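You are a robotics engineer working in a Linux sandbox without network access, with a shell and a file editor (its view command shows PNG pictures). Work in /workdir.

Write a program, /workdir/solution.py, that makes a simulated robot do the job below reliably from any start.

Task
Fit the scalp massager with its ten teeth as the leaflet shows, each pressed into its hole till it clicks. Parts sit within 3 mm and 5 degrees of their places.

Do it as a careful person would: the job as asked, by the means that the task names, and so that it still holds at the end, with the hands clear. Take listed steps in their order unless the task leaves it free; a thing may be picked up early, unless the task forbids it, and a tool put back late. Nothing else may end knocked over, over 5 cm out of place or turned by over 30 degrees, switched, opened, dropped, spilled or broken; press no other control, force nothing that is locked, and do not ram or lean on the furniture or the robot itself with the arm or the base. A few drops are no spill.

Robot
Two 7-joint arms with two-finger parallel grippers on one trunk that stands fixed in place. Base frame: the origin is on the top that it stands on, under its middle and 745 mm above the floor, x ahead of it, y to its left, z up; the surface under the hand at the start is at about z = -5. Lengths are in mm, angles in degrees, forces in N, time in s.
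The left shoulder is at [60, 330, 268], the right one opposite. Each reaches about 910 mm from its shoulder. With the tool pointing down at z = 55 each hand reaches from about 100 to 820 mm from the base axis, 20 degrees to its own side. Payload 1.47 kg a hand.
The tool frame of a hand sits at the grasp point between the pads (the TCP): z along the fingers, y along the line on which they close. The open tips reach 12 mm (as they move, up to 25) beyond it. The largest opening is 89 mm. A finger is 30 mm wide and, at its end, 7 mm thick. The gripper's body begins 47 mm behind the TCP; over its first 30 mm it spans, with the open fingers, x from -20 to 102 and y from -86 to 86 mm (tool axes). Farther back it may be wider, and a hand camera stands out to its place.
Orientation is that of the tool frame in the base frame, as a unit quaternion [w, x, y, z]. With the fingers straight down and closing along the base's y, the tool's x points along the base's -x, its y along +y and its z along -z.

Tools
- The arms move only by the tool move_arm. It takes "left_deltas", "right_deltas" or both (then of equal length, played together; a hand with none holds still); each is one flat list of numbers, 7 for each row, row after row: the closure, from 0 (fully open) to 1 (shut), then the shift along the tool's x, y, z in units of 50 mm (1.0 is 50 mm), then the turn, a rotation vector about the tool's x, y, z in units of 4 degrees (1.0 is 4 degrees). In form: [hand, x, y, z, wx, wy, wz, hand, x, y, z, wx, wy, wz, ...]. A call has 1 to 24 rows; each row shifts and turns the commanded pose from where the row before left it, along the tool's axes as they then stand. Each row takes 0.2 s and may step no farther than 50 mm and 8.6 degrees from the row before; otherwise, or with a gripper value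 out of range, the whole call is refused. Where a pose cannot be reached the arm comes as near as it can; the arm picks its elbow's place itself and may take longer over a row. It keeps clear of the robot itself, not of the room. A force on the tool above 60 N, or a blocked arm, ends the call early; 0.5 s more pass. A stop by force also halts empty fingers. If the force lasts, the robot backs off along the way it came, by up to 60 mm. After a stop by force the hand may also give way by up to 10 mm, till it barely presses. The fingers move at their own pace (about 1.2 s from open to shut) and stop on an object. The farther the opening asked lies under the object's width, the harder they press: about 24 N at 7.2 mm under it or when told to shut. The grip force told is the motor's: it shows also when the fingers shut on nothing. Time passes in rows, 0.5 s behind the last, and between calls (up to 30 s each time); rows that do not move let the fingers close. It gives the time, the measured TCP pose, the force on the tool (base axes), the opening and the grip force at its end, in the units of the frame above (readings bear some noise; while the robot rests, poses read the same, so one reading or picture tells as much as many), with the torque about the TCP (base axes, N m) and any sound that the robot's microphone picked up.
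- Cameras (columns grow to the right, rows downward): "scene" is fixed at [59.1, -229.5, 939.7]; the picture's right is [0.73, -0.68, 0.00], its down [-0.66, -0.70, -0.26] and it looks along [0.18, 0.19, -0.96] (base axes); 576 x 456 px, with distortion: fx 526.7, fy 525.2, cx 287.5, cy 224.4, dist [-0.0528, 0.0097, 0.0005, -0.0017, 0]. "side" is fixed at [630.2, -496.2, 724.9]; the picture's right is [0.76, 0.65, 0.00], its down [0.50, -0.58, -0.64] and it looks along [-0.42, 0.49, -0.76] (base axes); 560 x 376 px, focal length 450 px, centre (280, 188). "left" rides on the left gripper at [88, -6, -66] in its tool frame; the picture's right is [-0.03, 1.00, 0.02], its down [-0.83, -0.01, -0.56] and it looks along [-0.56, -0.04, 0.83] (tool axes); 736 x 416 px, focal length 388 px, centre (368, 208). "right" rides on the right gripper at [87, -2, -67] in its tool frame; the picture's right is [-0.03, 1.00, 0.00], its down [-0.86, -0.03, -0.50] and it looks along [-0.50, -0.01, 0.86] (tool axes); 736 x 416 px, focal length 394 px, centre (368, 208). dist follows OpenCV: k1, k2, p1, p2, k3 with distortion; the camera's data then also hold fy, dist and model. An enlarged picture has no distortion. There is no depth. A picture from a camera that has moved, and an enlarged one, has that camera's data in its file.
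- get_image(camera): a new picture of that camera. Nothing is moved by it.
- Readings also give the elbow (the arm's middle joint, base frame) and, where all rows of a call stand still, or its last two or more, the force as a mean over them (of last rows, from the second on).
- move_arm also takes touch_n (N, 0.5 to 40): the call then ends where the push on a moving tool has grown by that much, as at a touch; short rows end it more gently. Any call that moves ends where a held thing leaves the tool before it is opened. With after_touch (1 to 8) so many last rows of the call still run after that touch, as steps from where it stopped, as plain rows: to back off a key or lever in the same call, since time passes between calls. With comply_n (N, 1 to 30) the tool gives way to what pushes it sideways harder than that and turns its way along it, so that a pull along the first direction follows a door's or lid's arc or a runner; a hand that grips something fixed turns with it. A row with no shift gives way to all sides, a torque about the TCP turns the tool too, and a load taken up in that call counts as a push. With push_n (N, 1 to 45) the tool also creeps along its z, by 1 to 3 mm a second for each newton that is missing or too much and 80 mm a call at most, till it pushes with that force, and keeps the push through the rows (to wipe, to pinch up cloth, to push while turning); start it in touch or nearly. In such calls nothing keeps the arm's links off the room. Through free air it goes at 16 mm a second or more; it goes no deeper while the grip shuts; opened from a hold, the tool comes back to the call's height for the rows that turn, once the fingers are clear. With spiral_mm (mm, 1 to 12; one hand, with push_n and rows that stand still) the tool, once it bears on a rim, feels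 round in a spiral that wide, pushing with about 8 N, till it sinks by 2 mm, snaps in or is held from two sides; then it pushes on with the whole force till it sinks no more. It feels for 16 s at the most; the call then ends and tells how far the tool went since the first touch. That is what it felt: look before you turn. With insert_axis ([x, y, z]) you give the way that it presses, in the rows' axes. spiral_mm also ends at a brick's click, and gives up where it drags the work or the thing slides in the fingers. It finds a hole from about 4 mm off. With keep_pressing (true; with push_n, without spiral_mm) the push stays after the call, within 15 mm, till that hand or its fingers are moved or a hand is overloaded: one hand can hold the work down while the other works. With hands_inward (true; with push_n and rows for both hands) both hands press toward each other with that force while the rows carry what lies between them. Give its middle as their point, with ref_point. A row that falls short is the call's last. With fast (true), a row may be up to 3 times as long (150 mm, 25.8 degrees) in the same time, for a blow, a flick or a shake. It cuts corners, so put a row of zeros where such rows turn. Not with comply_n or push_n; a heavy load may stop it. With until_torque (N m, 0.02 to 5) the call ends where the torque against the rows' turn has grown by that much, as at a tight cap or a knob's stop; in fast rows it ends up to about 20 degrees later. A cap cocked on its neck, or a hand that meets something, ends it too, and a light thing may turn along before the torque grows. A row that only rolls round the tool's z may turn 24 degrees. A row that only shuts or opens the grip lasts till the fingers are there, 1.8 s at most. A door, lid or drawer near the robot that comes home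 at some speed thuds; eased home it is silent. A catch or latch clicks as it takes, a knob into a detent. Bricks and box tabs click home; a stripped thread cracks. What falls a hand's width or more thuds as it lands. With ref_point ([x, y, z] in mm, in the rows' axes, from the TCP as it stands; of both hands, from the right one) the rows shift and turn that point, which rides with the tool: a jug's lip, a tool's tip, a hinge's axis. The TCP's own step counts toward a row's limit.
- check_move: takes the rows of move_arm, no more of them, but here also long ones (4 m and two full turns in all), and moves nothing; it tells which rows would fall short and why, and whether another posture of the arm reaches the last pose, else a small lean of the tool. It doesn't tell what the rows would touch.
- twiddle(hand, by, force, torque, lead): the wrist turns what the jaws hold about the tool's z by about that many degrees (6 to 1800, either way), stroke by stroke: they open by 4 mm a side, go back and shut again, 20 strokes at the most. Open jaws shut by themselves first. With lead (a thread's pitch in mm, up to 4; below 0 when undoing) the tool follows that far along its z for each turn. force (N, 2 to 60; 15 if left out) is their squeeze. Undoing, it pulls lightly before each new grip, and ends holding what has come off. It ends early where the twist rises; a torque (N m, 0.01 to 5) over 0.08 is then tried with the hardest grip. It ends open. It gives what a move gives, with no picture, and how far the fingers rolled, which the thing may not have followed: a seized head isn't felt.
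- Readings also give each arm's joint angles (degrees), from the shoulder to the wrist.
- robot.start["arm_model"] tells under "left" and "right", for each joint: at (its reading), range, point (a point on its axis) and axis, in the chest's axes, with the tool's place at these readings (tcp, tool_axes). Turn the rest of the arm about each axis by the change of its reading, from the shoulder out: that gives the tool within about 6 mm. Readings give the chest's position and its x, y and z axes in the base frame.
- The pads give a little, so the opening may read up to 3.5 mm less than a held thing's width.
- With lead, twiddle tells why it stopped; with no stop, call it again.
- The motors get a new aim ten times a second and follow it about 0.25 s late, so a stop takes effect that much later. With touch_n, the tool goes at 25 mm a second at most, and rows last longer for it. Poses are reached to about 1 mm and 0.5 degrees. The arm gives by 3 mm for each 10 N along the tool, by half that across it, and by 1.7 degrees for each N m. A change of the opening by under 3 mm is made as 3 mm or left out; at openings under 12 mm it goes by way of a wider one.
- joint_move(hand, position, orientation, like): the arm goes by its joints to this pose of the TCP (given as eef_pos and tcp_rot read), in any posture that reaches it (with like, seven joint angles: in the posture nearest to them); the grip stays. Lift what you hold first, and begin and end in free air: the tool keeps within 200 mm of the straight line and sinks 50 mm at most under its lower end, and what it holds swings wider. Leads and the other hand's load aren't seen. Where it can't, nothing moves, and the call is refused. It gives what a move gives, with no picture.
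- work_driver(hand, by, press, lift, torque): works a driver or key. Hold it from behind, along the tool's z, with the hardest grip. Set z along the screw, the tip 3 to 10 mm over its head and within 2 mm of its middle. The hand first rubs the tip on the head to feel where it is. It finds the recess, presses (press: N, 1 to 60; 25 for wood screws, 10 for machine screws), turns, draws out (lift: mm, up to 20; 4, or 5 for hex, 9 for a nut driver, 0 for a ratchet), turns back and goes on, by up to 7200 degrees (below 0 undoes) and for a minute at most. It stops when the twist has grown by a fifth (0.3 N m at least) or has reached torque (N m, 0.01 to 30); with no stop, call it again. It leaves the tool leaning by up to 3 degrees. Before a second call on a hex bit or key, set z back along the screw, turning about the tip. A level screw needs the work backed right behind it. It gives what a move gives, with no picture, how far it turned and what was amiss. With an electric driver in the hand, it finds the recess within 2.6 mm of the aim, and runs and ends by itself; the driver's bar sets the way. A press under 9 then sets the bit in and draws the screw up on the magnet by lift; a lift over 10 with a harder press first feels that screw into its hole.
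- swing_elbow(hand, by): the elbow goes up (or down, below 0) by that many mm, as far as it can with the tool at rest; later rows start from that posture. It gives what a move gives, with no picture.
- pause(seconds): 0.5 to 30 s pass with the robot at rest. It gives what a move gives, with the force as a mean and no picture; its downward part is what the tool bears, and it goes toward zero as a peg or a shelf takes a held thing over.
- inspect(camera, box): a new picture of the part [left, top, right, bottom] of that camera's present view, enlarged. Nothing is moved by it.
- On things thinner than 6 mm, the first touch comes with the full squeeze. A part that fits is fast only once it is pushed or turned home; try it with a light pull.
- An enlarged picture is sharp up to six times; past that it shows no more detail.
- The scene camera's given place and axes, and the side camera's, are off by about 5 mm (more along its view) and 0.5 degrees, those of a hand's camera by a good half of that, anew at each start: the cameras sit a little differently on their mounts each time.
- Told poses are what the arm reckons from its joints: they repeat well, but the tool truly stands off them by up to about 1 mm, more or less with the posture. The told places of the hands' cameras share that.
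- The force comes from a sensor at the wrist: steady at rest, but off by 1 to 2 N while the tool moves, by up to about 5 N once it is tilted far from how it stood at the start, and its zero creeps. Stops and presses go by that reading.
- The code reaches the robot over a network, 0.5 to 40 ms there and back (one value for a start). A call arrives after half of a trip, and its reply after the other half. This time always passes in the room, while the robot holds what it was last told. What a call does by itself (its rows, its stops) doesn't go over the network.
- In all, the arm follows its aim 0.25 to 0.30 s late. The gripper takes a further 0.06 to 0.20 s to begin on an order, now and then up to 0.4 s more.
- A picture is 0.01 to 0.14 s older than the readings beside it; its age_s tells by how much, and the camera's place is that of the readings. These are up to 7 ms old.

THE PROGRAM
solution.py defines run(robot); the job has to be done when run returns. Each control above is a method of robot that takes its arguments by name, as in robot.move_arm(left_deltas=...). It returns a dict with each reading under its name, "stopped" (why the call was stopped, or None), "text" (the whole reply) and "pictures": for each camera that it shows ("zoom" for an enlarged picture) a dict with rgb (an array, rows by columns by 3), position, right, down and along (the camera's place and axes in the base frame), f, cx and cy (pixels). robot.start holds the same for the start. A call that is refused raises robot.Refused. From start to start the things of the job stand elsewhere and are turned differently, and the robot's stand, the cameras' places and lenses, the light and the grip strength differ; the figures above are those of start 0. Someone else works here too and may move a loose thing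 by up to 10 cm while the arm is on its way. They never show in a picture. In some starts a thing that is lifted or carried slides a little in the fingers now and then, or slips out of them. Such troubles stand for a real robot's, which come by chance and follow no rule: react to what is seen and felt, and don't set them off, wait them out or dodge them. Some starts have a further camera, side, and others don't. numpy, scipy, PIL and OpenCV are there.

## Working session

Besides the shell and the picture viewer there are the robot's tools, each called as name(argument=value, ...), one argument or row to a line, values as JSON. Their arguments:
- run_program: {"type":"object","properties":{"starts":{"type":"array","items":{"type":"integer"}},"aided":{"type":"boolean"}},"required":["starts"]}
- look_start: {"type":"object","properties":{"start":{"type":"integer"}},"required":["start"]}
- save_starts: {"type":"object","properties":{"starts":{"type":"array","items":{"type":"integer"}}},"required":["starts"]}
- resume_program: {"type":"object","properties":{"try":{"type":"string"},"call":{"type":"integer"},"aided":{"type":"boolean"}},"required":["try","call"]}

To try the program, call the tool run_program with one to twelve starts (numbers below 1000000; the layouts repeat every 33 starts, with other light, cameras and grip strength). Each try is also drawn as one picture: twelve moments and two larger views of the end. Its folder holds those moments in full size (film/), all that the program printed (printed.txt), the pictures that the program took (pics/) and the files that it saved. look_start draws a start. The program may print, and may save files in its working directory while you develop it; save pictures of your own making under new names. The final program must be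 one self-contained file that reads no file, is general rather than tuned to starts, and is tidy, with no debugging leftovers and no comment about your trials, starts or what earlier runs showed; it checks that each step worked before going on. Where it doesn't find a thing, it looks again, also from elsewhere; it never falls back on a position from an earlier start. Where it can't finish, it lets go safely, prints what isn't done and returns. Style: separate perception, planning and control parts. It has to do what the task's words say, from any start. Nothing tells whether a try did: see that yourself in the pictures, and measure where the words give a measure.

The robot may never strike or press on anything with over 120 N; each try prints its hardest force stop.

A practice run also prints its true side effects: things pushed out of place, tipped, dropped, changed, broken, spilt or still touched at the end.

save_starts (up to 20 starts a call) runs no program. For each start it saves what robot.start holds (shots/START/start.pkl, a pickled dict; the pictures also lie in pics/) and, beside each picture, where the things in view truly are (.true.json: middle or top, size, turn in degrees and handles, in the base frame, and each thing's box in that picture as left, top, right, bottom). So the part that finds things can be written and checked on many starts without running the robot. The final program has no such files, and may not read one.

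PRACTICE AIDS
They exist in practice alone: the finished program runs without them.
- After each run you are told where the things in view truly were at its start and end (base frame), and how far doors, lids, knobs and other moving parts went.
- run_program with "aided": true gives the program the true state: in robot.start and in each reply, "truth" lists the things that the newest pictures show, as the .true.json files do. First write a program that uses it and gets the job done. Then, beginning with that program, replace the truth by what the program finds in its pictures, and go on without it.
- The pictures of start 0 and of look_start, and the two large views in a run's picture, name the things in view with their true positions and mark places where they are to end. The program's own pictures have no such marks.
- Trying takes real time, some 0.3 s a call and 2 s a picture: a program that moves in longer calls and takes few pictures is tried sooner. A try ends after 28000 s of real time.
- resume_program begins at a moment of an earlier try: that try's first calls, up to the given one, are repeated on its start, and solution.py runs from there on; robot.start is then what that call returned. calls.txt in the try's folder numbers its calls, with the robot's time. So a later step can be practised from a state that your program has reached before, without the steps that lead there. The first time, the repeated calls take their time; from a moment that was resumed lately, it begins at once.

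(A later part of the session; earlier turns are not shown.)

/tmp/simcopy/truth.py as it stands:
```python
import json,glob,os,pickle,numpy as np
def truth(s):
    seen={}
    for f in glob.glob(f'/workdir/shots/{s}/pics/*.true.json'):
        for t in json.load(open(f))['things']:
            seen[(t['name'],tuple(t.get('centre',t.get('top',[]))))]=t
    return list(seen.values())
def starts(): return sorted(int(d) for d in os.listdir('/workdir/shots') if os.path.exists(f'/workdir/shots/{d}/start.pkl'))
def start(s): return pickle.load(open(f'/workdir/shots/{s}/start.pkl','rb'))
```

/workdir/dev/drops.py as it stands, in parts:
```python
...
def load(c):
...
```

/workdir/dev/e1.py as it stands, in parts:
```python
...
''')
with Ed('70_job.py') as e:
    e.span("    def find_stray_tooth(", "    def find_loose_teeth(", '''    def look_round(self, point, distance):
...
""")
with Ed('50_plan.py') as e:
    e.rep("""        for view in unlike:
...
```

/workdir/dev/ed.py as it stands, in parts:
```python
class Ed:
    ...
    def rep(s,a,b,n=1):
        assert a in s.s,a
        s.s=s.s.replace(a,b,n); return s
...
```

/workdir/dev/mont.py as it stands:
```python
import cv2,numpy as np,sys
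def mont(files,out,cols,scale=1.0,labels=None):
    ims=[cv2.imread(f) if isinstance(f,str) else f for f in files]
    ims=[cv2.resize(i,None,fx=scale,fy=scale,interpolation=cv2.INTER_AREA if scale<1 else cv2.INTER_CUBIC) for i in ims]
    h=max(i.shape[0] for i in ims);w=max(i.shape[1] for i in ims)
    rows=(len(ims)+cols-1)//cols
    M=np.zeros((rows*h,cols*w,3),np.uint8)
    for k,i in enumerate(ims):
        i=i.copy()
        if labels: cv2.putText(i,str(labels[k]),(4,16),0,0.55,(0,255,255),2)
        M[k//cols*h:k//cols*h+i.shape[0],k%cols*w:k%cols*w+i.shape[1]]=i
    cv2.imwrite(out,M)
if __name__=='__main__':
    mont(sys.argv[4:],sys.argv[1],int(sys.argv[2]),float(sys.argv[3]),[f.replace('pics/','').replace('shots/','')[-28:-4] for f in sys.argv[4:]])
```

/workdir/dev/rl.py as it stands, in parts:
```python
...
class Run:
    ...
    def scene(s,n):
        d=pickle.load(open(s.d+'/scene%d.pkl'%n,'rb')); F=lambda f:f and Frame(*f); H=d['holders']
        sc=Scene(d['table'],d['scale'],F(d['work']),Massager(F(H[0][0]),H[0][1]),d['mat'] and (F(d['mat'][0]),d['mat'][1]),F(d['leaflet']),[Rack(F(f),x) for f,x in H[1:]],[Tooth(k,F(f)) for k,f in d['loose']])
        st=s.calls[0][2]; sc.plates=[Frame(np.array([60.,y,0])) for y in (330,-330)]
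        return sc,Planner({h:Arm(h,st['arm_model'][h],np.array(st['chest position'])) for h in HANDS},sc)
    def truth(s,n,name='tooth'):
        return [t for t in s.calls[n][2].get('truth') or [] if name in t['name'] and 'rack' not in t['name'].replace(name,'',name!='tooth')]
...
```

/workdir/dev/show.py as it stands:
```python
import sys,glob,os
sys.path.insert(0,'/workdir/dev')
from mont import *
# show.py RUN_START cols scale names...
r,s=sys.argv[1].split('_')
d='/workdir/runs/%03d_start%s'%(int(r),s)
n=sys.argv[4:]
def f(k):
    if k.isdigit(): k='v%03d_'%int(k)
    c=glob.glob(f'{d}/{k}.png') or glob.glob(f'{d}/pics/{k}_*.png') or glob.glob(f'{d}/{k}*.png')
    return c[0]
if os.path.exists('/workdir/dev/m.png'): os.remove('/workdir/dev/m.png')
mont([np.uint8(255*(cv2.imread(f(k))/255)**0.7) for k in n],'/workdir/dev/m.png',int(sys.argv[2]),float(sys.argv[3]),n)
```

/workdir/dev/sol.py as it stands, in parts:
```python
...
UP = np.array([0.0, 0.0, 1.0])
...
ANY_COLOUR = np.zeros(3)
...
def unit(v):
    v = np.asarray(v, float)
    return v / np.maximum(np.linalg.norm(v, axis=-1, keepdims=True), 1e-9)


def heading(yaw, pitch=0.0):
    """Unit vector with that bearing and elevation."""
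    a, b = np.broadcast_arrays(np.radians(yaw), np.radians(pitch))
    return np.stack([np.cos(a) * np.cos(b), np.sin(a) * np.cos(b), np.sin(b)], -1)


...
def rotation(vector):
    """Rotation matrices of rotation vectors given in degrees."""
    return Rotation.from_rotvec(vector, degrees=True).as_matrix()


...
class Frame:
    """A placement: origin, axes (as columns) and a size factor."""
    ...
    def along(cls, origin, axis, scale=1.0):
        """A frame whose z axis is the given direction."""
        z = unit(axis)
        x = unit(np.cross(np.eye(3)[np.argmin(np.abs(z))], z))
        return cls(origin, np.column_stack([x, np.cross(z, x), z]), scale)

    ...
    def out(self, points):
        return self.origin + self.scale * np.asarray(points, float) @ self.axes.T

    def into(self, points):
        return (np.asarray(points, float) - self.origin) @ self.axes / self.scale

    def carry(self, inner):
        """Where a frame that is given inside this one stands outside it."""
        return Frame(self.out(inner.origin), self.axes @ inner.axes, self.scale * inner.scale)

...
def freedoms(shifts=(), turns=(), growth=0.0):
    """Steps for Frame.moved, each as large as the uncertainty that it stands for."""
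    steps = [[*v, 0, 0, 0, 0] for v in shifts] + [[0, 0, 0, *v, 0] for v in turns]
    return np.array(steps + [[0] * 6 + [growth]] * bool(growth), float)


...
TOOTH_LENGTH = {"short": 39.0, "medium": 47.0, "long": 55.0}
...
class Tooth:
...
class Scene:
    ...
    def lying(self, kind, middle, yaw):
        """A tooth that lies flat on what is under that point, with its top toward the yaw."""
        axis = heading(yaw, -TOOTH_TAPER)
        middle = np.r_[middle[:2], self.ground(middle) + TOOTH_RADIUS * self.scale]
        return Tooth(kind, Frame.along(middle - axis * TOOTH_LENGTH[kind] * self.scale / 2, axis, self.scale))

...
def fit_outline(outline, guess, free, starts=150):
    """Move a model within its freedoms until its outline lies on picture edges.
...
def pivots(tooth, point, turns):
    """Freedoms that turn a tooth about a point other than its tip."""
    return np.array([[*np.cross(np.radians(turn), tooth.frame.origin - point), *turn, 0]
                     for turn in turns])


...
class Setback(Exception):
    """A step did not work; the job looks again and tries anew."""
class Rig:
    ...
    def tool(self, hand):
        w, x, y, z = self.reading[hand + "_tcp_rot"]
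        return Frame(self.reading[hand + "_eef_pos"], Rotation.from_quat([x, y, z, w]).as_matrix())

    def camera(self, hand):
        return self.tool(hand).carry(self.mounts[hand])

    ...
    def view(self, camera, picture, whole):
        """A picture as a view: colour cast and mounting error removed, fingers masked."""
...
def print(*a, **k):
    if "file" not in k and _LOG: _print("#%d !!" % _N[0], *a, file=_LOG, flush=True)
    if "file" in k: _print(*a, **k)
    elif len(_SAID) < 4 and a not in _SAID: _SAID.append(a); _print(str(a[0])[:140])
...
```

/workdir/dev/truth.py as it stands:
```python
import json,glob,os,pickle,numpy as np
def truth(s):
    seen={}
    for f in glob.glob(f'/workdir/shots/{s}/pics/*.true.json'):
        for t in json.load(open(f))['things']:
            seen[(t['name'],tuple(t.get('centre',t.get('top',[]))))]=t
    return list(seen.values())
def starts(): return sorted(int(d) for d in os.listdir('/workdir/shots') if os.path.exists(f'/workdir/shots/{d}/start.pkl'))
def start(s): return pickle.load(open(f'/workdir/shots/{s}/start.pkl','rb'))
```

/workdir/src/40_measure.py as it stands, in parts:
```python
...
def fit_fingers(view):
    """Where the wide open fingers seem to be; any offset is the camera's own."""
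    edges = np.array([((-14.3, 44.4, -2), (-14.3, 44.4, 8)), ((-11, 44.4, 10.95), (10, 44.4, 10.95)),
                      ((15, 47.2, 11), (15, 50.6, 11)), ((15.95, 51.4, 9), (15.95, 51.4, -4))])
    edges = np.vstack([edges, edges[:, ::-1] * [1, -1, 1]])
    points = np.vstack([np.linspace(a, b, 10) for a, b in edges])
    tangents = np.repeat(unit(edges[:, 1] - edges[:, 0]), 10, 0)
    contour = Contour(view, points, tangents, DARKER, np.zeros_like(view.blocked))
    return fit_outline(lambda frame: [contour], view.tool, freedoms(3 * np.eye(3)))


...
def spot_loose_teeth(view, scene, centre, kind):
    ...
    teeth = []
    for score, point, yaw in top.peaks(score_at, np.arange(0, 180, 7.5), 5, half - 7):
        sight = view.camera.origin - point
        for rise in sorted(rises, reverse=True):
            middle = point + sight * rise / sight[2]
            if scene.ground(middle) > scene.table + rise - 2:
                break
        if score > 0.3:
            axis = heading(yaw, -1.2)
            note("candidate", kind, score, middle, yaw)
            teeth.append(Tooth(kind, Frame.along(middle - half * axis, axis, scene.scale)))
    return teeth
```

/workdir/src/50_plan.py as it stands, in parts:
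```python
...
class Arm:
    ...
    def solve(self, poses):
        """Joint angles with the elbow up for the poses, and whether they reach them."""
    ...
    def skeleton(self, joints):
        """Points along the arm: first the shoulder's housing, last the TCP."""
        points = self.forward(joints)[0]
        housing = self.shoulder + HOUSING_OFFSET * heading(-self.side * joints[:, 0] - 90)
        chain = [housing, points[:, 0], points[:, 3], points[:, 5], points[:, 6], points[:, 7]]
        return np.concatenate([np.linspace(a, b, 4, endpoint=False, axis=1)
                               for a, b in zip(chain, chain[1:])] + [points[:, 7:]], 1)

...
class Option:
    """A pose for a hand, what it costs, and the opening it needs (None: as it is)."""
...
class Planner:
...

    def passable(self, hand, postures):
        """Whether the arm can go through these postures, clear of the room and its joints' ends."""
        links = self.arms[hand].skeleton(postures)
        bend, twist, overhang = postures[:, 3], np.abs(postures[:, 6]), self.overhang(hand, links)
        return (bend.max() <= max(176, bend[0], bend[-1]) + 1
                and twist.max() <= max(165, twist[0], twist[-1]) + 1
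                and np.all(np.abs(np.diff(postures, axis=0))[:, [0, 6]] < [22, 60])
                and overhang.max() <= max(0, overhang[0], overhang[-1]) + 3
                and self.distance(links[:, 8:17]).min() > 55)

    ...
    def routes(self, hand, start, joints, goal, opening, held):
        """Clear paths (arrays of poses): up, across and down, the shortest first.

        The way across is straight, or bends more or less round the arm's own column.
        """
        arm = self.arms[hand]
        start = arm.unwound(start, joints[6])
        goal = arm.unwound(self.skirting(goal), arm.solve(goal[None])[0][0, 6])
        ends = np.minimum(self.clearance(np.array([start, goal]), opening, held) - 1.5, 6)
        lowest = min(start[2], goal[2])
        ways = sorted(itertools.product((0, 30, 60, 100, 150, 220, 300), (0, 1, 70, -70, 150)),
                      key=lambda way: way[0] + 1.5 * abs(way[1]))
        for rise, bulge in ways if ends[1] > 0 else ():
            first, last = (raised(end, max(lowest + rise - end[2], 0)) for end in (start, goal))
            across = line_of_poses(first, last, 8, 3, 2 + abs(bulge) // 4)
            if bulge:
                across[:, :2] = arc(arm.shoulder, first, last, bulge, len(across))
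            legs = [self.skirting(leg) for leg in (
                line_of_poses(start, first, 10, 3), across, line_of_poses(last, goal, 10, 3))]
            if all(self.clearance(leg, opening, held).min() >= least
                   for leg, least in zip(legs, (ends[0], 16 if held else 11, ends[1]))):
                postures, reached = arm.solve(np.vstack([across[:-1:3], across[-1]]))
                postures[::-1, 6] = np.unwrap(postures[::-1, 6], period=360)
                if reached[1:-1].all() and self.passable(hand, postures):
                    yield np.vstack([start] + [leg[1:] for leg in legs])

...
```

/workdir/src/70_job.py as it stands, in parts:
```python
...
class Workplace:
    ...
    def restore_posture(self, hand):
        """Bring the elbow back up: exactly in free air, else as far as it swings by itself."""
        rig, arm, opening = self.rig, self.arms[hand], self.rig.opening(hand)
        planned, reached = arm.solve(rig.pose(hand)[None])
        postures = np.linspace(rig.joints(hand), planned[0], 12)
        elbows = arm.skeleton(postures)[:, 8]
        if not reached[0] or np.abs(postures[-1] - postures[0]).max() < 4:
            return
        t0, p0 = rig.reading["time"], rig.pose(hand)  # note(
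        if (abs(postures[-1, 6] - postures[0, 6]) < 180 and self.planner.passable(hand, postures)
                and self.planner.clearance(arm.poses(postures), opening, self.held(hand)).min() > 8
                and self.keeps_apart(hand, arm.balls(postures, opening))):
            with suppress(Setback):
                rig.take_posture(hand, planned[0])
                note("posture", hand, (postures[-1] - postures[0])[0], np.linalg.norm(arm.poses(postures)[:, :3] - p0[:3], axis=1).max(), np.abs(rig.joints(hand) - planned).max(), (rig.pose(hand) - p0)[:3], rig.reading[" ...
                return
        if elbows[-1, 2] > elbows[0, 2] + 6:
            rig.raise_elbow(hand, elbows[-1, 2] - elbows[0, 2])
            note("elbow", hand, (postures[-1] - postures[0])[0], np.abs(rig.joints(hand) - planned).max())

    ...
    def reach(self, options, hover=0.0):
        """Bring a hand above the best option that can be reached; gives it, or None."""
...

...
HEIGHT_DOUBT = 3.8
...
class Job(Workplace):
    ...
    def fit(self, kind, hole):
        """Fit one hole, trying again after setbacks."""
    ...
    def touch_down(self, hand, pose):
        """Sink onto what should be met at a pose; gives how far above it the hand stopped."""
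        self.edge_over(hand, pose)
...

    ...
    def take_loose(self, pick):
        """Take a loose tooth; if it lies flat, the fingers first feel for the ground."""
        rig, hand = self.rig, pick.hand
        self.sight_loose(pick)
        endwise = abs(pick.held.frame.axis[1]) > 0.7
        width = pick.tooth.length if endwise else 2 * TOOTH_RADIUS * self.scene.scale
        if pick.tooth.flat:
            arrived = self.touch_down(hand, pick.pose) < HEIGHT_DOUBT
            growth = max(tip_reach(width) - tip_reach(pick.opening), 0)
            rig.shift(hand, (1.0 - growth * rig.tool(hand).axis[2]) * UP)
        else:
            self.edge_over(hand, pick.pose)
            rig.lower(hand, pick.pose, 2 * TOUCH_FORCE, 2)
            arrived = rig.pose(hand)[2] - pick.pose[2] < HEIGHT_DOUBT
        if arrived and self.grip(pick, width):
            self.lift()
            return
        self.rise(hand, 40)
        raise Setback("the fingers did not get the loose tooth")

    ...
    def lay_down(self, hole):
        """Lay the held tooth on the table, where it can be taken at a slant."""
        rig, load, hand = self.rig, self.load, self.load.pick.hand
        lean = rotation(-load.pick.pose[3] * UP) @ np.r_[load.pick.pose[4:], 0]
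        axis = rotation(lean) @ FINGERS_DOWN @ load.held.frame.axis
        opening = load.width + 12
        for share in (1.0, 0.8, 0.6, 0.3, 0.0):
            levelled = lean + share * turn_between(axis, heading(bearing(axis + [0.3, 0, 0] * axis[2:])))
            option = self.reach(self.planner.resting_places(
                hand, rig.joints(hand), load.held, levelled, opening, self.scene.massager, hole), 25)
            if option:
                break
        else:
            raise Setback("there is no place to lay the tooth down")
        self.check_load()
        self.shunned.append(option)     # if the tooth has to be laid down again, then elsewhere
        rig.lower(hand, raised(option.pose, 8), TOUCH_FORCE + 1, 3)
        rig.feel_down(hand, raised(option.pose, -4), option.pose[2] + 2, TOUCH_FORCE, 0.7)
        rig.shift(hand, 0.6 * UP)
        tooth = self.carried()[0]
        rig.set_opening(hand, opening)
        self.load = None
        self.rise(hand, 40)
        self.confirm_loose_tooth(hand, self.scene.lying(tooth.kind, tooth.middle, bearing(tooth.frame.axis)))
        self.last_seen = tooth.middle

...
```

View /workdir/runs/033_start248/film.png

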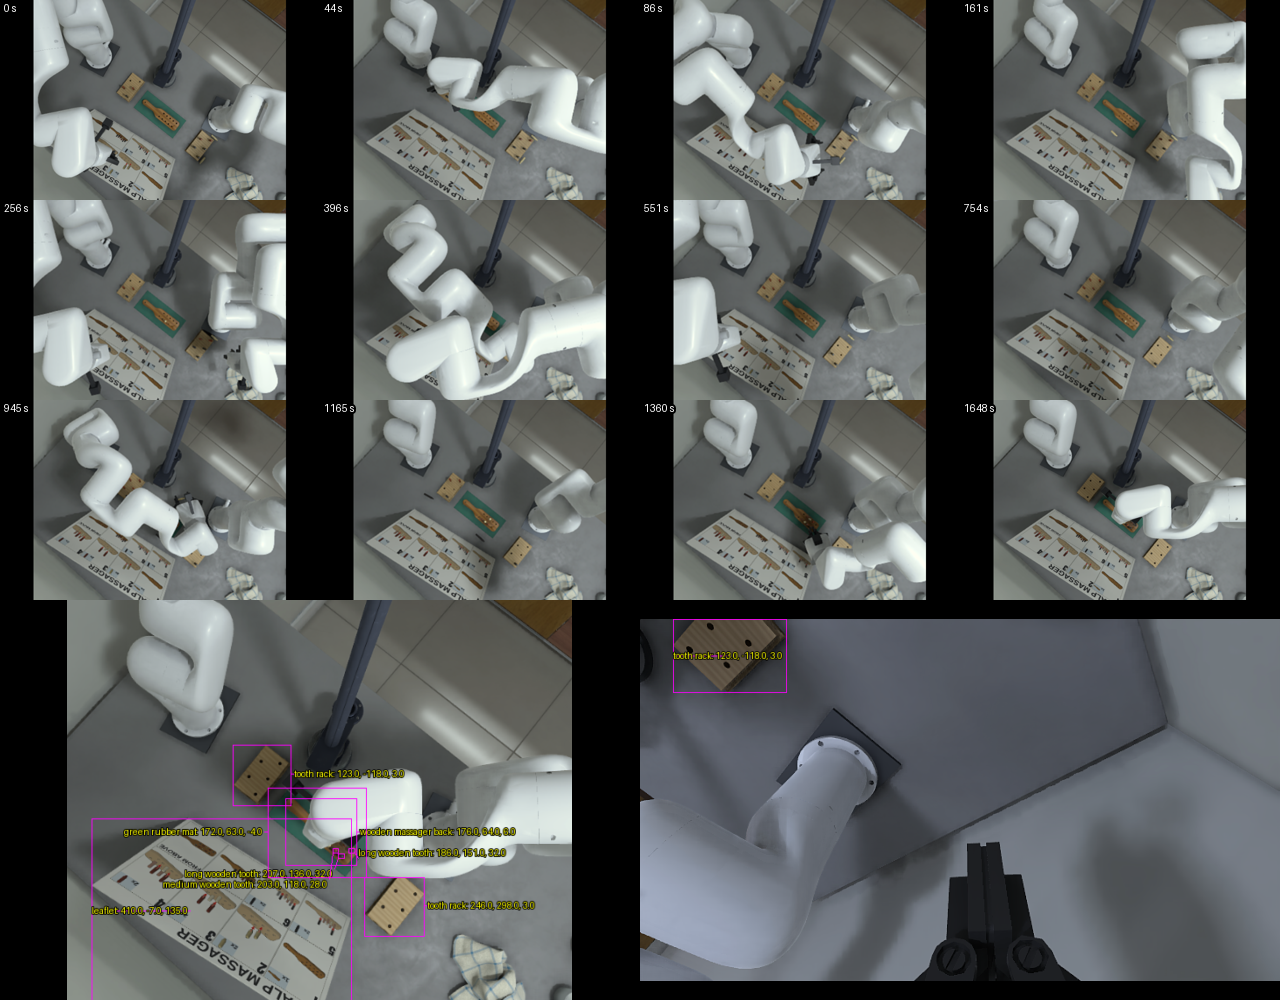

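```bash
cd /workdir/dev; python - <<'E'
from ed import Ed
with Ed('40_measure.py') as e:
    e.rep('''    return fit_outline(lambda frame: [contour], view.tool, freedoms(3 * np.eye(3)))
''','''    sight = unit(view.tool.origin - view.camera.origin)

    def best_from(guesses):
        fits = [fit_outline(lambda frame: [contour], guess, freedoms(3 * np.eye(3))) for guess in guesses]
        return max(fits, key=lambda fit: fit.support)

    rough = best_from(Frame(depth * sight).carry(view.tool) for depth in (0, -6, 6, -12, 12))
    return best_from([rough.frame])
''')
    e.rep('''            axis = heading(yaw, -1.2)
''','')
    e.rep('teeth.append(Tooth(kind, Frame.along(middle - half * axis, axis, scene.scale)))','teeth.append(scene.lying(kind, middle, yaw))')
with Ed('50_plan.py') as e:
    e.rep('''    def passable(self, hand, postures):
        """Whether the arm can go through these postures, clear of the room and its joints' ends."""
        links = self.arms[hand].skeleton(postures)
        bend, twist, overhang = postures[:, 3], np.abs(postures[:, 6]), self.overhang(hand, links)
''','''    def passable(self, hand, postures, ends):
        """Whether the arm can go through these postures, clear of the room and its joints' ends.

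        They are part of a way between two end postures, which may lie nearer to a wall.
        """
        links = self.arms[hand].skeleton(postures)
        bend, twist = postures[:, 3], np.abs(postures[:, 6])
        at_start, at_goal = self.overhang(hand, self.arms[hand].skeleton(ends))
''')
    e.rep('and overhang.max() <= max(0, overhang[0], overhang[-1]) + 3','and self.overhang(hand, links).max() <= max(0, at_start, min(at_goal, 12)) + 3')
    e.rep('''        lowest = min(start[2], goal[2])
''','''        lowest, end_postures = min(start[2], goal[2]), arm.solve(np.array([start, goal]))[0]
''')
    e.rep('self.passable(hand, postures):','self.passable(hand, postures, end_postures):')
with Ed('70_job.py') as e:
    e.rep('''        if (abs(postures[-1, 6] - postures[0, 6]) < 180 and self.planner.passable(hand, postures)
''','''        if (abs(postures[-1, 6] - postures[0, 6]) < 180
                and self.planner.passable(hand, postures, postures[[0, -1]])
''')
    e.rep('''            arrived = self.touch_down(hand, pick.pose) < HEIGHT_DOUBT
''','''            offset = self.touch_down(hand, pick.pose)
            arrived = offset < HEIGHT_DOUBT
            pick.tooth.frame = Frame(min(offset, 0) * UP).carry(pick.tooth.frame)
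''')
    e.rep('''        else:
            raise Setback("there is no place to lay the tooth down")
''','''        else:
            option = self.reach([Option(0, hand, load.pick.pose)], 25)      # back where it came from
        if option is None:
            raise Setback("there is no place to lay the tooth down")
''')
E
sh build.sh; cat sim.py; cat simall.sh
```

```text
"""Offline: the job's motions with perfect perception and no physics."""
from off import *
from collections import Counter
class SimRig(Rig):
    def put(s,hand,J,frame=None):
        r=s.reading=dict(s.reading); r[hand+'_joint angles']=J[-1]; s.track[hand].append(J)
        if frame is not None:
            x,y,z,w=Rotation.from_matrix(frame.axes).as_quat(); r[hand+'_eef_pos']=frame.origin; r[hand+'_tcp_rot']=[w,x,y,z]
    def play(s,hand,rows,**o):
        f=s.tool(hand); path=[pose_of(f)]
        for r in rows:
            g=f.carry(Frame(r[1:4]*50,rotation(r[4:]*4)))
            for u in (1/3,2/3,1): path.append(pose_of(f.carry(Frame(u*r[1:4]*50,rotation(u*r[4:]*4)))))
            f=g
        s.put(hand,s.arms[hand].track(s.joints(hand),np.array(path+path[-1:])),f); s.reading['time']+=0.2*len(rows)+0.5
    def in_reach(s,hand,path):
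        o=HANDS[hand=='left']; a=s.arms[hand].skeleton(s.arms[hand].solve(path[::3])[0]).reshape(-1,3); b=s.arms[o].skeleton(s.joints(o)[None])[0]
        ok=cdist(a,b).min()>117; s.C['meet']+=not ok; return ok
    def take_posture(s,hand,joints): s.put(hand,np.linspace(s.joints(hand),joints,8))
    def raise_elbow(s,hand,by):
        J=s.joints(hand); J=J+0.7*(s.arms[hand].solve(s.pose(hand)[None])[0][0]-J); s.put(hand,s.arms[hand].track(J,np.tile(s.pose(hand),(4,1)))[-1:])
    def feel_down(s,hand,goal,expected,force,spacing=1.0):
        s.lower(hand,np.r_[goal[:2],goal[2]+4.3],force,spacing); return True
    def set_opening(s,hand,opening): s.reading=dict(s.reading); s.reading[hand+'_grip_width']=opening
class SimJob(Job):
    def __init__(s,n,flip=0):
        sc,P,st=scene_of(n)
        class R: start=st
        super().__init__(R); s.rig.__class__=SimRig; s.rig.arms=s.arms; s.rig.track={h:[] for h in HANDS}; s.C=s.rig.C=Counter()
        rng=np.random.default_rng(n+flip)
        sc.loose=[sc.lying(t.kind,t.middle,bearing(t.frame.axis)+180*rng.integers(2)) for t in sc.loose]
        s.scene,s.planner=sc,Planner(s.arms,sc)
        def note(*a):
            s.C[a[0].strip()]+=1
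            if V: print(*[sol._fmt(x) for x in a])
        sol.note=note; sol.dump=lambda sc:''; sol.print=lambda *a:(s.C.update([a[0].split(': ')[-1][:40]]),V and print(*a))
    def survey(s):
        m=s.scene.massager.frame; h=s.aim(m.origin,270,8); assert h
        u=[]
        for _ in range(2): s.aim(m.out([-46,0,0]),180,20,[h],u); u.append(s.rig.camera(h).origin)
        for r in s.scene.racks: s.C['norack']+=not s.aim(r.frame.origin,260,28)
        s.C['nolook']+=not s.aim(s.scene.racks[0].frame.origin,330,8)
    def search(s,kind,hole): pass
    def refind(s,h): pass
    def sight_holder(s,*a): return True
    def sight_loose(s,o): s.scene.loose.remove(o.tooth)
    def measure_load(s): pass
    def confirm_loose_tooth(s,hand,g): s.scene.loose.append(g)
    def grip(s,pick,width): s.rig.set_opening(pick.hand,width); s.load=Load(pick,pick.held,width); return True
    def push(s,*a): s.rig.clicks+=1
    def fit(s,kind,hole):
        if not any(t.kind==kind for t in s.scene.loose+[t for r in s.scene.racks for t in r.teeth()]): s.scene.massager.filled[hole]=kind; s.clicked.add(hole); s.C['unseen']+=1; return
        super().fit(kind,hole)
    def reach_any(s,*a):
        if time.process_time()-s.t0>240: raise SystemExit
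        return super().reach_any(*a)
V=os.environ.get('V')
def sim(n):
    j=SimJob(n); j.t0=time.process_time(); sol.SETBACKS_PER_TOOTH=3
    try: j.work()
    except (Setback,SystemExit) as e: print('  FAIL',e)
    L=j.arms['right'].skeleton(np.vstack([j.rig.joints('right')[None]]+j.rig.track['right']))
    X=j.scene.work.into(np.concatenate([elbow_housing(L),L[:,8:]],1))[...,0].max(); sx=j.scene.work.into(j.arms['right'].shoulder)[0]
    print(n,'L%d'%(n%33),'done',len(j.clicked),'sh',round(sx),'X',round(X),'+%d'%(X-sx),'t%d'%j.rig.reading['time'],'cpu%d'%(time.process_time()-j.t0),
          ' '.join('%s=%d'%x for x in j.C.items() if x[1] and x[0] not in ('depth','top','touch','posture','elbow')),flush=True)
if __name__=='__main__':
    for n in map(int,sys.argv[1:]):
        try: sim(n)
        except Exception as e:
            import traceback; print(n,'ERR',traceback.format_exc()[-400:])
cd /workdir/dev; export OMP_NUM_THREADS=1 OPENBLAS_NUM_THREADS=1
out=$1; shift; rm -rf /tmp/simcopy; mkdir /tmp/simcopy; cp sol.py sim.py truth.py /tmp/simcopy; sed "s#sys.path.insert(0,'/workdir/dev')#pass#" off.py > /tmp/simcopy/off.py; cd /tmp/simcopy
echo "$@" | xargs -n1 -P2 python sim.py > /workdir/dev/$out 2>&1
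```

save_starts(
  starts=[248,254,252],
)

```text
shots/248: start.pkl, pics/000_scene.true.json, pics/000_right.true.json, pics/000_left.true.json, pics/000_side.true.json
shots/254: start.pkl, pics/000_scene.true.json, pics/000_right.true.json, pics/000_left.true.json, pics/000_side.true.json
shots/252: start.pkl, pics/000_scene.true.json, pics/000_right.true.json, pics/000_left.true.json, pics/000_side.true.json
```

```bash
cd /workdir/dev; (sh simall.sh s2.txt 248 254 252 25 58 43 109 56 1 8 17 10 23 93 159 21 32 116 >/dev/null 2>&1 &) ; cd ..; L=runs/033_start252/log.txt; grep fingers $L | head -4; for n in $(grep -n '!! At' $L | cut -d: -f1); do sed -n "$((n-26)),$((n+8))p" $L | grep -v "  check\|posture\|  F \|fingers\|candidate\|  arms\|park" | cut -c1-150; echo ...; done
```

```text
#0 fingers right 0.757 [2.1 -0.005 -0.563]
#0 fingers left 0.947 [-1.7 -0.102 -6.1]
#6 fingers left 0.925 [-1.8 -0.153 -6.1]
#20 fingers left 0.939 [-1.8 -0.102 -6.0]
#404 held [1.3 0.039 66.4] [-1.3 0.035 1.01] [0.017 -1.8 -0.003] 0.654 91
#405 sight [far 5] [247.0 96.6 18.2] [0 -0.004 -0.169] [0.675 0.828 0.868] 115
#407 felt 2.2 [-0.3 -0.6 -0.3]
#408 felt 2.2 [-0.1 -0.5 -0.3]
#408 depth 3.3 [0.748 -0.359]
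#411 held [1.4 0.096 66.4] [0.102 0.056 0.036] [-0.055 0.042 0.007] 0.82 88
#412 sight [far 5] [247.2 96.7 18.4] [0.19 0.137 0.2] [0.625 0.88 0.885] 119
#414 felt 1.9 [0 -0.6 0.2]
#415 felt 1.9 [0.1 -0.9 -0.2]
#415 depth 3.6 [0.155 -0.522]
#418 held [0.414 -0.107 67.7] [-0.964 -0.203 1.3] [0.219 -1.2 -0.028] 0.693 97
#419 sight [far 5] [247.1 96.5 18.3] [-0.099 -0.23 -0.114] [0.691 0.838 0.854] 122
#421 felt 1.17 [0.2 -0.6 -0.4]
#422 felt 1.17 [-0.4 0 -0.6]
#422 depth 4.3 [-0.187 -0.595]
#425 held [-1.5 -0.492 68.6] [-2.0 -0.385 0.957] [0.299 -2.5 -0.041] 0.513 95
#426 sight [far 5] [247.2 96.6 18.3] [0.062 0.14 0.021] [0.658 0.842 0.838] 118
#428 felt 1.05 [0 -0.3 -0.1]
#429 felt 0.954 [-0.2 0 -0.4]
#429 depth 4.5 [0.156 -0.523]
#431 option Option left 0.279 [247.2 96.6 87.5 75.0 0 0] 0  
#435 sight [far 5] [247.5 96.5 18.5] [0.325 -0.087 0.215] [0.76 0.805 0.499] 119
#437 top False [0.199 -0.538 -4.4]
#438 option Option left 0.391 [278.6 133.0 168.2 60.0 -26.0 15.0] None  
#442 massager [236.6 99.6 18.0] -112.1 0.978 [0.571 0.692 0.769]
#442 !! At hole 5 of the far row: the tooth does not stand in its hole.
#442 option Option left 0.184 [311.3 -44.6 228.1 60.0 -26.0 15.0] None  
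#446 confirm [[323.7 115.2 5.0] -32.0 0.557 205]
...
#594   heard snap
#596 option Pick left 2.2 [239.7 299.6 70.3 165.0 6.2 23.2] 24.0 [0 0 21.8] True
#604 sight 3 [231.2 301.4 16.2] [0.088 -0.4 -0.166] [0.882 0.827 0.913] 143
#607 grip 9.2 9.8 [0.1 -0.7 -0.6] [0.123 0.142 0.801]
#608 option Option left 0.939 [254.1 176.5 76.9 67.2 22.0 -9.4] None  
#611 held [15.0 0.046 63.7] [-2.6 -0.266 2.0] [0.139 -4.0 -0.05] 0.705 100
#612 sight [near 1] [257.2 183.4 18.9] [-0.228 -1.4 -0.873] [0.677 0 0.843] 60
#614 held [14.9 0.28 63.7] [-0.083 0.233 0.039] [-0.402 -0.037 0.145] 0.398 93
#615 sight [near 1] [257.0 183.5 18.1] [-0.209 0.123 -0.849] [0.814 0 0.852] 63
#617 felt 3.8 [-0.1 -0.1 -0.2]
#618 felt 3.7 [-0.4 -0.3 0.1]
#618 depth 1.8 [0.701 -0.297]
#621 held [22.8 -0.467 60.5] [7.8 -0.513 -3.1] [0.25 10.8 -0.092] 0.323 104
#622 sight [near 1] [257.3 183.6 18.0] [0.266 0.045 -0.063] [0.913 0 0.867] 64
#624 felt 3.7 [-0.1 0.3 0.2]
#625 felt 3.7 [-0.2 0.1 -0.1]
#625 depth 1.8 [0.135 -0.442]
#628 held [13.6 -0.006 65.1] [-1.4 -0.053 1.5] [0.049 -2.3 -0.018] 0.349 99
#629 sight [near 1] [257.4 184.0 17.9] [0.111 0.405 -0.08] [0.898 0 0.854] 65
#631 felt 3.7 [-0.2 0.2 -0.4]
#632 felt 3.7 [-0.2 -0.2 -0.6]
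#632 depth 1.8 [0.566 -0.656]
#635 held [13.9 0.043 64.4] [-1.06 -0.003 0.782] [-0.127 -1.6 0.046] 0.406 93
#635 option Option left 2.9 [462.6 262.6 29.9 75.0 -49.8 12.3] None  
#645 confirm [[456.0 231.2 2.8] 75.6 0.712 213]
#645 option Pick left 1.6 [463.1 258.7 23.8 75.6 -58.1 14.9] 24.0 [-13.0 0 20.1] True
#649 lying [[455.6 231.2 2.4] 75.6 0.732 220]
#652 felt -1.8 [0 -1.2 0.1]
#652 touch -0.844 [0 -1.2 0.1]
#654 grip 8.8 9.8 [0.1 -1.2 -0.2] [-0.194 0.032 0.056]
...
```

```bash
cd /workdir; grep "held\|depth" runs/033_start252/log.txt | cut -c1-100 | sed -n 1,24p; cd dev; python show.py 33_252 3 0.55 $(grep " held" ../runs/033_start252/log.txt | awk -F'[# ]' '$2>395 && $2<636 {print $2}' | sed -n '1,5p;10,13p')
```

```text
#92 held [2.1 -0.512 45.4] [0.038 -0.637 0.367] [0.45 -0.031 -0.276] 0.844 129
#95 held [2.1 -0.53 45.4] [-0.019 -0.018 0.036] [0.02 0.015 -0.012] 0.813 129
#98 depth 7.9 [0.599 0.641]
#170 held [3.7 0.332 43.0] [-0.521 0.575 -0.305] [-0.09 -0.082 0.054] 0.786 92
#173 held [2.3 0.23 44.4] [-1.4 -0.101 1.4] [0.188 -3.7 -0.122] 0.785 118
#176 depth 7.0 [0.081 -0.719]
#213 held [1.7 -0.111 58.0] [-2.6 -0.215 1.6] [0.096 -3.8 -0.013] 0.598 107
#216 held [-0.639 -0.18 59.4] [-4.9 -0.283 3.0] [-0.105 -7.6 -0.027] 0.539 115
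#219 depth 8.1 [0.49 -0.265]
#244 held [4.5 0.316 56.3] [-0.612 0.165 0.138] [-0.418 -1.02 -0.002] 0.883 83
#247 held [4.5 0.246 56.4] [0.007 -0.07 0.055] [-0.105 0.031 -0.002] 0.836 83
#250 depth 8.9 [-0.206 -0.248]
#274 held [6.7 -0.461 55.8] [0.044 0.232 0.053] [-0.221 0.038 0.046] 0.691 98
#277 held [6.5 -0.397 55.8] [-0.166 0.064 0.007] [-0.163 -0.062 0.034] 0.582 97
#280 depth 7.7 [0.519 -0.167]
#316 held [2.6 -0.034 56.4] [-0.256 0.677 0.049] [-0.407 -0.253 0.085] 0.744 93
#319 held [2.6 -0.149 56.5] [-0.035 -0.115 0.168] [0.272 0.029 -0.056] 0.723 92
#322 depth 7.7 [0.258 -0.234]
#357 held [-4.8 0.017 63.9] [0.012 -0.045 -0.151] [-0.137 0.014 -0] 0.86 84
#360 held [6.8 0.425 64.3] [11.6 0.408 0.358] [-0.306 15.2 -0.054] 0.422 99
#363 depth 9.0 [0.685 -0.099]
#387 held [3.2 0.194 64.4] [-1.3 -0.504 1.2] [0.077 -1.8 -0.009] 0.773 93
#390 held [2.6 0.005 65.4] [-0.63 -0.189 0.921] [0.148 -0.921 -0.024] 0.737 93
#394 depth 2.4 [-0.168 -0.232]
```

View /workdir/dev/m.png

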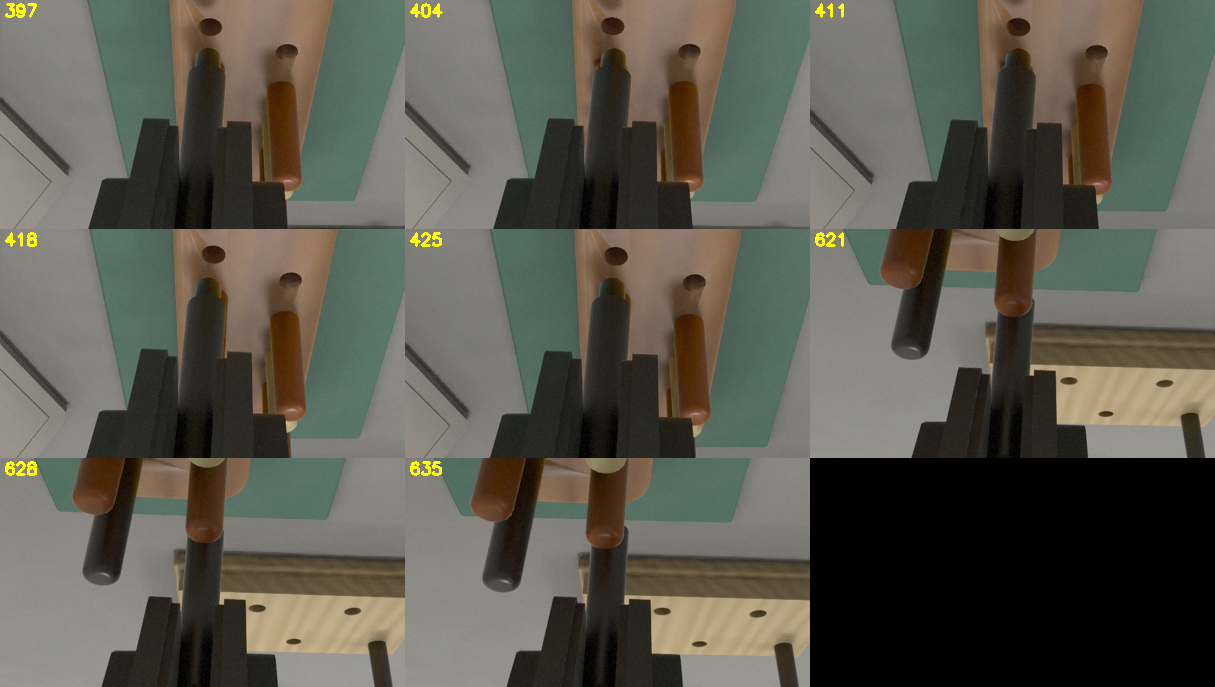

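```bash
cd /workdir/dev; grep -l fit_held_tooth t*.py; cat > t63.py <<'E'
import glob,re,numpy as np
n=m=0; big=[]
for f in sorted(glob.glob('/workdir/runs/0*/log.txt')):
    r=int(f.split('runs/')[1][:3])
    if r<17: continue
    t=open(f).read(); s=f.split('start')[1].split('/')[0]
    dep=[(int(a),float(x)) for a,x in re.findall(r'#(\d+) depth (\S+)',t)]
    n+=len(dep); miss=[d for d in dep if not 5.5<d[1]<11]; m+=len(miss)
    if miss: print(r,s,miss)
    for a,d,sw,sup in re.findall(r'#(\d+) held \[[^\]]*\] \[([^\]]*)\] \[([^\]]*)\] (\S+)',t):
        d=np.array(d.split(),float)
        if np.linalg.norm(d)>1.5 and float(sup)>0.62: big.append((r,int(s),int(a),d[0],d[2],float(sw.split()[1])))
print(n,m); print(len(big),' '.join('%d_%d#%d:%.1f,%.1f,%.0f'%b for b in big))
E
python t63.py
```

```text
t10.py
t9.py
17 12 [(465, 2.0), (558, 2.4)]
17 13 [(225, 0.171), (231, -0.907), (237, -0.909)]
17 14 [(260, 0.075)]
17 22 [(131, 2.9), (170, 2.4), (200, 2.2)]
17 4 [(332, 2.1)]
17 9 [(285, 2.3), (348, 2.2), (349, 1.9)]
18 0 [(138, 2.0)]
18 17 [(100, 0.079)]
18 18 [(126, 1.6), (127, 1.6), (133, 2.1), (134, 2.1), (140, 0.606)]
21 20 [(55, -0.317)]
21 4 [(296, 0.298)]
21 50 [(140, 2.5)]
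24 16 [(335, 0.138), (420, 1.3), (427, 1.4), (434, -0.055), (489, 0.923), (496, 1.3), (503, 0.24), (549, 1.8)]
24 29 [(356, 0.968)]
24 31 [(178, 5.4), (288, 0.989)]
24 33 [(155, 2.9)]
25 37 [(478, -1.14), (485, -0.669), (492, -1.5), (507, 1.7)]
25 41 [(116, 0.807)]
25 45 [(384, -0.351), (391, -0.351), (398, -0.129), (434, -0.663), (441, -0.932), (448, -0.329), (455, -0.287), (462, 0.064), (469, 0.328)]
25 47 [(108, -1.5), (124, -1.8), (131, -1.4), (138, -1.6), (326, 0.623), (409, 0.723), (416, 0.746), (423, 0.399), (430, -0.442), (437, -0.263)]
25 50 [(134, 0.904), (141, 1.3), (148, 0.394), (155, 0.675), (162, -0.052)]
26 47 [(279, 1.14), (516, 1.6)]
26 52 [(276, 1.9), (359, 3.1), (366, 2.8), (373, 2.8)]
26 56 [(154, 0.731), (161, 0.875), (168, 0.793)]
29 50 [(118, 1.06), (125, 0.661)]
30 68 [(187, 2.4)]
30 80 [(239, 1.8)]
30 82 [(164, -0.409), (171, -0.18), (354, -0.826)]
30 93 [(689, -0.061)]
32 81 [(150, 2.3), (157, 2.1), (164, 0.833), (207, 2.6), (214, 2.8), (221, 1.2), (392, 2.0), (481, 1.9)]
32 82 [(156, -0.499)]
32 84 [(105, 0.485), (112, 1.7), (325, 1.9), (332, 1.9), (339, 1.9)]
32 88 [(273, 2.0)]
33 159 [(283, 0.869), (290, 1.0), (297, 0.824)]
33 231 [(114, 12.9)]
33 232 [(182, 1.7), (227, 0.879)]
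33 252 [(394, 2.4), (401, 2.4), (408, 3.3), (415, 3.6), (422, 4.3), (429, 4.5), (618, 1.8), (625, 1.8), (632, 1.8), (704, 0.548)]
33 258 [(432, 0.53), (439, 0.244), (446, 0.485)]
33 260 [(129, 1.16)]
820 116
38 17_13#219:-0.0,-1.8,0 17_13#266:-0.6,-1.5,0 17_22#395:1.1,0.4,0 21_21#196:2.7,2.0,3 24_16#288:0.6,-1.7,2 24_24#265:-0.4,-1.8,0 24_24#296:-0.2,-1.3,0 24_24#335:-0.4,-1.7,0 24_24#376:-0.4,-1.8,0 24_26#377:-13.9,2.9,-17 24_26#381:13.8,-2.8,17 24_29#386:-0.3,-1.5,0 24_31#422:0.3,-1.3,0 24_33#151:-1.9,1.8,-3 24_50#164:1.4,1.0,0 25_39#376:1.0,5.5,0 25_45#166:1.6,2.5,0 25_45#305:0.5,3.7,0 25_45#423:-19.2,2.7,-22 25_50#127:1.1,3.2,-2 25_50#144:1.0,1.4,0 26_52#345:1.7,2.6,3 26_54#593:0.3,-1.9,2 26_54#754:-6.9,-0.5,-8 26_54#757:3.3,-4.1,7 26_56#150:-1.4,1.6,-4 30_88#940:1.6,-0.0,1 30_93#73:0.8,1.7,-0 30_93#501:1.3,-1.5,3 30_93#541:0.7,-1.1,2 32_181#307:-1.9,0.6,-3 32_93#252:1.2,1.7,0 33_252#173:-1.4,1.4,-4 33_252#387:-1.3,1.2,-2 33_252#404:-1.3,1.0,-2 33_252#418:-1.0,1.3,-1 33_252#611:-2.6,2.0,-4 33_258#75:1.9,2.1,1
```

```bash
cd /workdir/dev; cat s2.txt; cat > t64.py <<'E'
from rl import *
import re
def cases(name):
    r=Run(name); pinch=None; k=1
    for line in open(r.d+'/log.txt'):
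        m=re.match(r'#\d+ measured \[[^\]]*\] \S+ (\S+)',line)
        if m: k=float(m[1])
        m=re.match(r'#\d+ option Pick \S+ \S+ \[[^\]]*\] \S+ \[([^\]]*)\]',line)
        if m: pinch=np.array(m[1].split(),float)
        m=re.match(r'#(\d+) held \[([^\]]*)\] \[([^\]]*)\] \[([^\]]*)\] (\S+)',line)
        if m:
            n=int(m[1]); o=np.array(m[2].split(),float)-np.array(m[3].split(),float); v=r.view(n); ax=v.tool.axes.T@UP
            yield r,n,v,o,ax,pinch,k,np.array(m[3].split(),float),float(m[5])
def allfits(view,held,pinch):
    y, pinch = view.tool.axes[:, 1], view.tool.out(pinch)
    outline = partial(tooth_contours, view, held.kind, ANY_COLOUR, view.blocked, 8); out=[]
    for swing, slack in [(0, 0.7)] + [(swing, 2.7) for swing in (0, -8, 8)]:
        swung = Frame(pinch, rotation(swing * y)).carry(Frame(-pinch)).carry(view.tool)
        guess = Tooth(held.kind, swung.carry(held.frame)); across = np.cross(guess.frame.axis, y)
        free = np.vstack([freedoms([slack * guess.frame.axis, 0.4 * across, 0.4 * y]), pivots(guess, pinch, [0.7 * slack ** 2 * y, 0.5 * across])])
        f=fit_outline(outline, guess.frame, free, 200); out.append((f,view.tool.into(f.frame.origin)-held.frame.origin))
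    return out
if __name__=='__main__':
  for spec in sys.argv[1:]:
    name,ns=spec.split('#'); ns=list(map(int,ns.split(',')))
    for r,n,v,o,ax,pinch,k,d,sup in cases(name):
        if n not in ns: continue
        L=(pinch-o)@ax; kind=min(TOOTH_LENGTH,key=lambda q:abs(TOOTH_LENGTH[q]*k-9.5-L))
        held=Tooth(kind,Frame.along(o,ax,k)); T=r.truth(n); tr=''
        if T: tr=min((v.tool.into(t['centre'])-held.middle for t in T),key=np.linalg.norm)
        print(name,n,kind,'truth',tr,' | '.join('%.1f,%.1f (%.2f %.2f %.2f)'%(d[0],d[2],*f.parts) for f,d in allfits(v,held,pinch)[:3]))
E
python t64.py 33_252#170,173,213,387,390,404,418,611 33_258#75 32_93#252 32_181#307 30_93#73,501,541 30_88#940 26_56#150 26_52#345 25_50#127,144 25_45#166,305 25_39#376 24_33#151 24_24#265,335 24_16#288 24_31#422
```

```text
33_252 170 short truth  -0.5,-0.3 (0.83 0.49 0.87) | -3.5,2.9 (0.81 0.64 0.87) | -3.5,2.9 (0.80 0.59 0.84)
33_252 173 short truth  -0.1,0.1 (0.85 0.32 0.83) | -1.0,1.1 (0.86 0.39 0.83) | -1.3,1.4 (0.84 0.65 0.82)
33_252 213 medium truth  -0.5,-0.8 (0.94 0.00 0.91) | -0.4,-1.0 (0.93 0.00 0.90) | -4.7,2.8 (0.59 0.44 0.84)
33_252 387 long truth  -0.2,-0.1 (0.85 0.00 0.86) | -0.7,0.5 (0.82 0.36 0.86) | -1.1,1.0 (0.83 0.28 0.88)
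33_252 390 long truth  0.1,-0.1 (0.80 0.00 0.93) | 1.4,-1.7 (0.90 0.00 0.88) | -2.2,1.9 (0.56 0.27 0.91)
33_252 404 long truth  -0.1,-0.2 (0.79 0.00 0.93) | 1.4,-2.3 (0.90 0.00 0.90) | -1.7,0.9 (0.60 0.22 0.90)
33_252 418 long truth  -0.1,0.1 (0.69 0.00 0.92) | 2.4,-3.2 (0.83 0.00 0.81) | -0.9,1.2 (0.68 0.35 0.88)
33_252 611 long truth  -0.5,-0.4 (0.87 0.00 0.91) | -0.4,-0.6 (0.87 0.00 0.91) | -2.5,1.9 (0.73 0.37 0.96)
33_258 75 short truth  -0.3,-0.3 (0.44 0.13 0.79) | 2.0,1.9 (0.97 0.83 0.88) | 1.9,2.0 (0.97 0.77 0.78)
32_93 252 medium truth  1.1,1.9 (0.92 0.51 0.96) | 1.0,2.1 (0.91 0.54 0.96) | -2.4,3.5 (0.52 0.52 0.90)
32_181 307 medium truth  -0.9,-0.8 (0.81 0.20 0.76) | -1.9,0.6 (0.78 0.75 0.75) | -1.9,0.6 (0.77 0.75 0.75)
30_93 73 short truth  0.7,2.0 (0.91 0.78 0.92) | 0.4,2.2 (0.90 0.82 0.87) | 0.4,2.2 (0.91 0.83 0.85)
30_93 501 medium truth  0.2,-0.0 (0.86 0.21 0.84) | 0.9,-0.9 (0.89 0.49 0.80) | 0.4,-0.3 (0.88 0.26 0.85)
30_93 541 medium truth  -0.1,-0.1 (0.86 0.12 0.82) | 0.4,-0.8 (0.88 0.60 0.77) | -1.5,2.3 (0.72 0.31 0.76)
30_88 940 medium truth  1.7,-0.2 (0.83 0.72 0.79) | 1.4,0.5 (0.88 0.79 0.69) | -2.4,0.0 (0.34 0.72 0.92)
26_56 150 short truth [-0.4 -0.  -0.1] 0.0,-0.1 (0.91 0.32 0.79) | 0.3,-0.4 (0.91 0.49 0.66) | -1.4,1.6 (0.83 0.57 0.78)
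26_52 345 medium truth [ 2.9  0.4 -0.4] 0.6,1.8 (0.42 0.86 0.68) | 1.8,2.5 (0.77 0.87 0.81) | -1.3,2.3 (0.32 0.82 0.72)
25_50 127 short truth [1.3 1.4 3.2] -0.5,-0.8 (0.23 0.28 0.00) | -0.1,3.0 (0.16 0.55 0.45) | -0.7,3.4 (0.16 0.55 0.44)
25_50 144 short truth [ 0.8 -0.1  1.1] 1.0,1.3 (0.79 0.78 0.79) | 1.2,1.3 (0.81 0.79 0.78) | 1.1,1.3 (0.81 0.79 0.79)
25_45 166 short truth [1.6 0.2 1.4] -0.2,-0.2 (0.46 0.34 0.67) | 1.3,2.8 (0.83 0.72 0.81) | -2.8,1.2 (0.42 0.36 0.62)
25_45 305 medium truth [0.5 0.5 3. ] -0.1,-0.2 (0.46 0.15 0.53) | -3.0,3.5 (0.49 0.94 0.57) | -3.4,3.9 (0.50 0.93 0.61)
25_39 376 long truth [0.5 0.2 5.3] 0.6,1.2 (0.47 0.14 0.53) | -0.7,5.8 (0.38 0.70 0.74) | -2.8,6.4 (0.40 0.60 0.68)
24_33 151 medium truth [ 0.1 -0.1 -1. ] -0.1,-0.0 (0.95 0.00 0.85) | -0.1,0.0 (0.95 0.00 0.85) | -1.1,0.7 (0.65 0.44 0.95)
24_24 265 long truth [-0.5 -0.8 -2.4] -0.5,-1.5 (0.95 0.84 0.82) | -0.3,-1.9 (0.94 0.85 0.86) | -1.3,-2.3 (0.48 0.81 0.75)
24_24 335 long truth [-0.3 -0.5 -1.9] -0.4,-1.7 (0.91 0.82 0.86) | -0.3,-1.8 (0.91 0.87 0.84) | -5.9,-1.7 (0.38 0.80 0.94)
24_16 288 medium truth [ 0.4  0.  -2.7] -0.4,-0.6 (0.86 0.10 0.81) | 0.4,-1.6 (0.90 0.83 0.86) | 0.5,-1.8 (0.89 0.82 0.83)
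24_31 422 long truth [ 0.8 -0.3 -1.6] 0.2,-1.1 (0.93 0.84 0.79) | 0.3,-1.2 (0.93 0.85 0.81) | 0.3,-1.4 (0.91 0.86 0.80)
```

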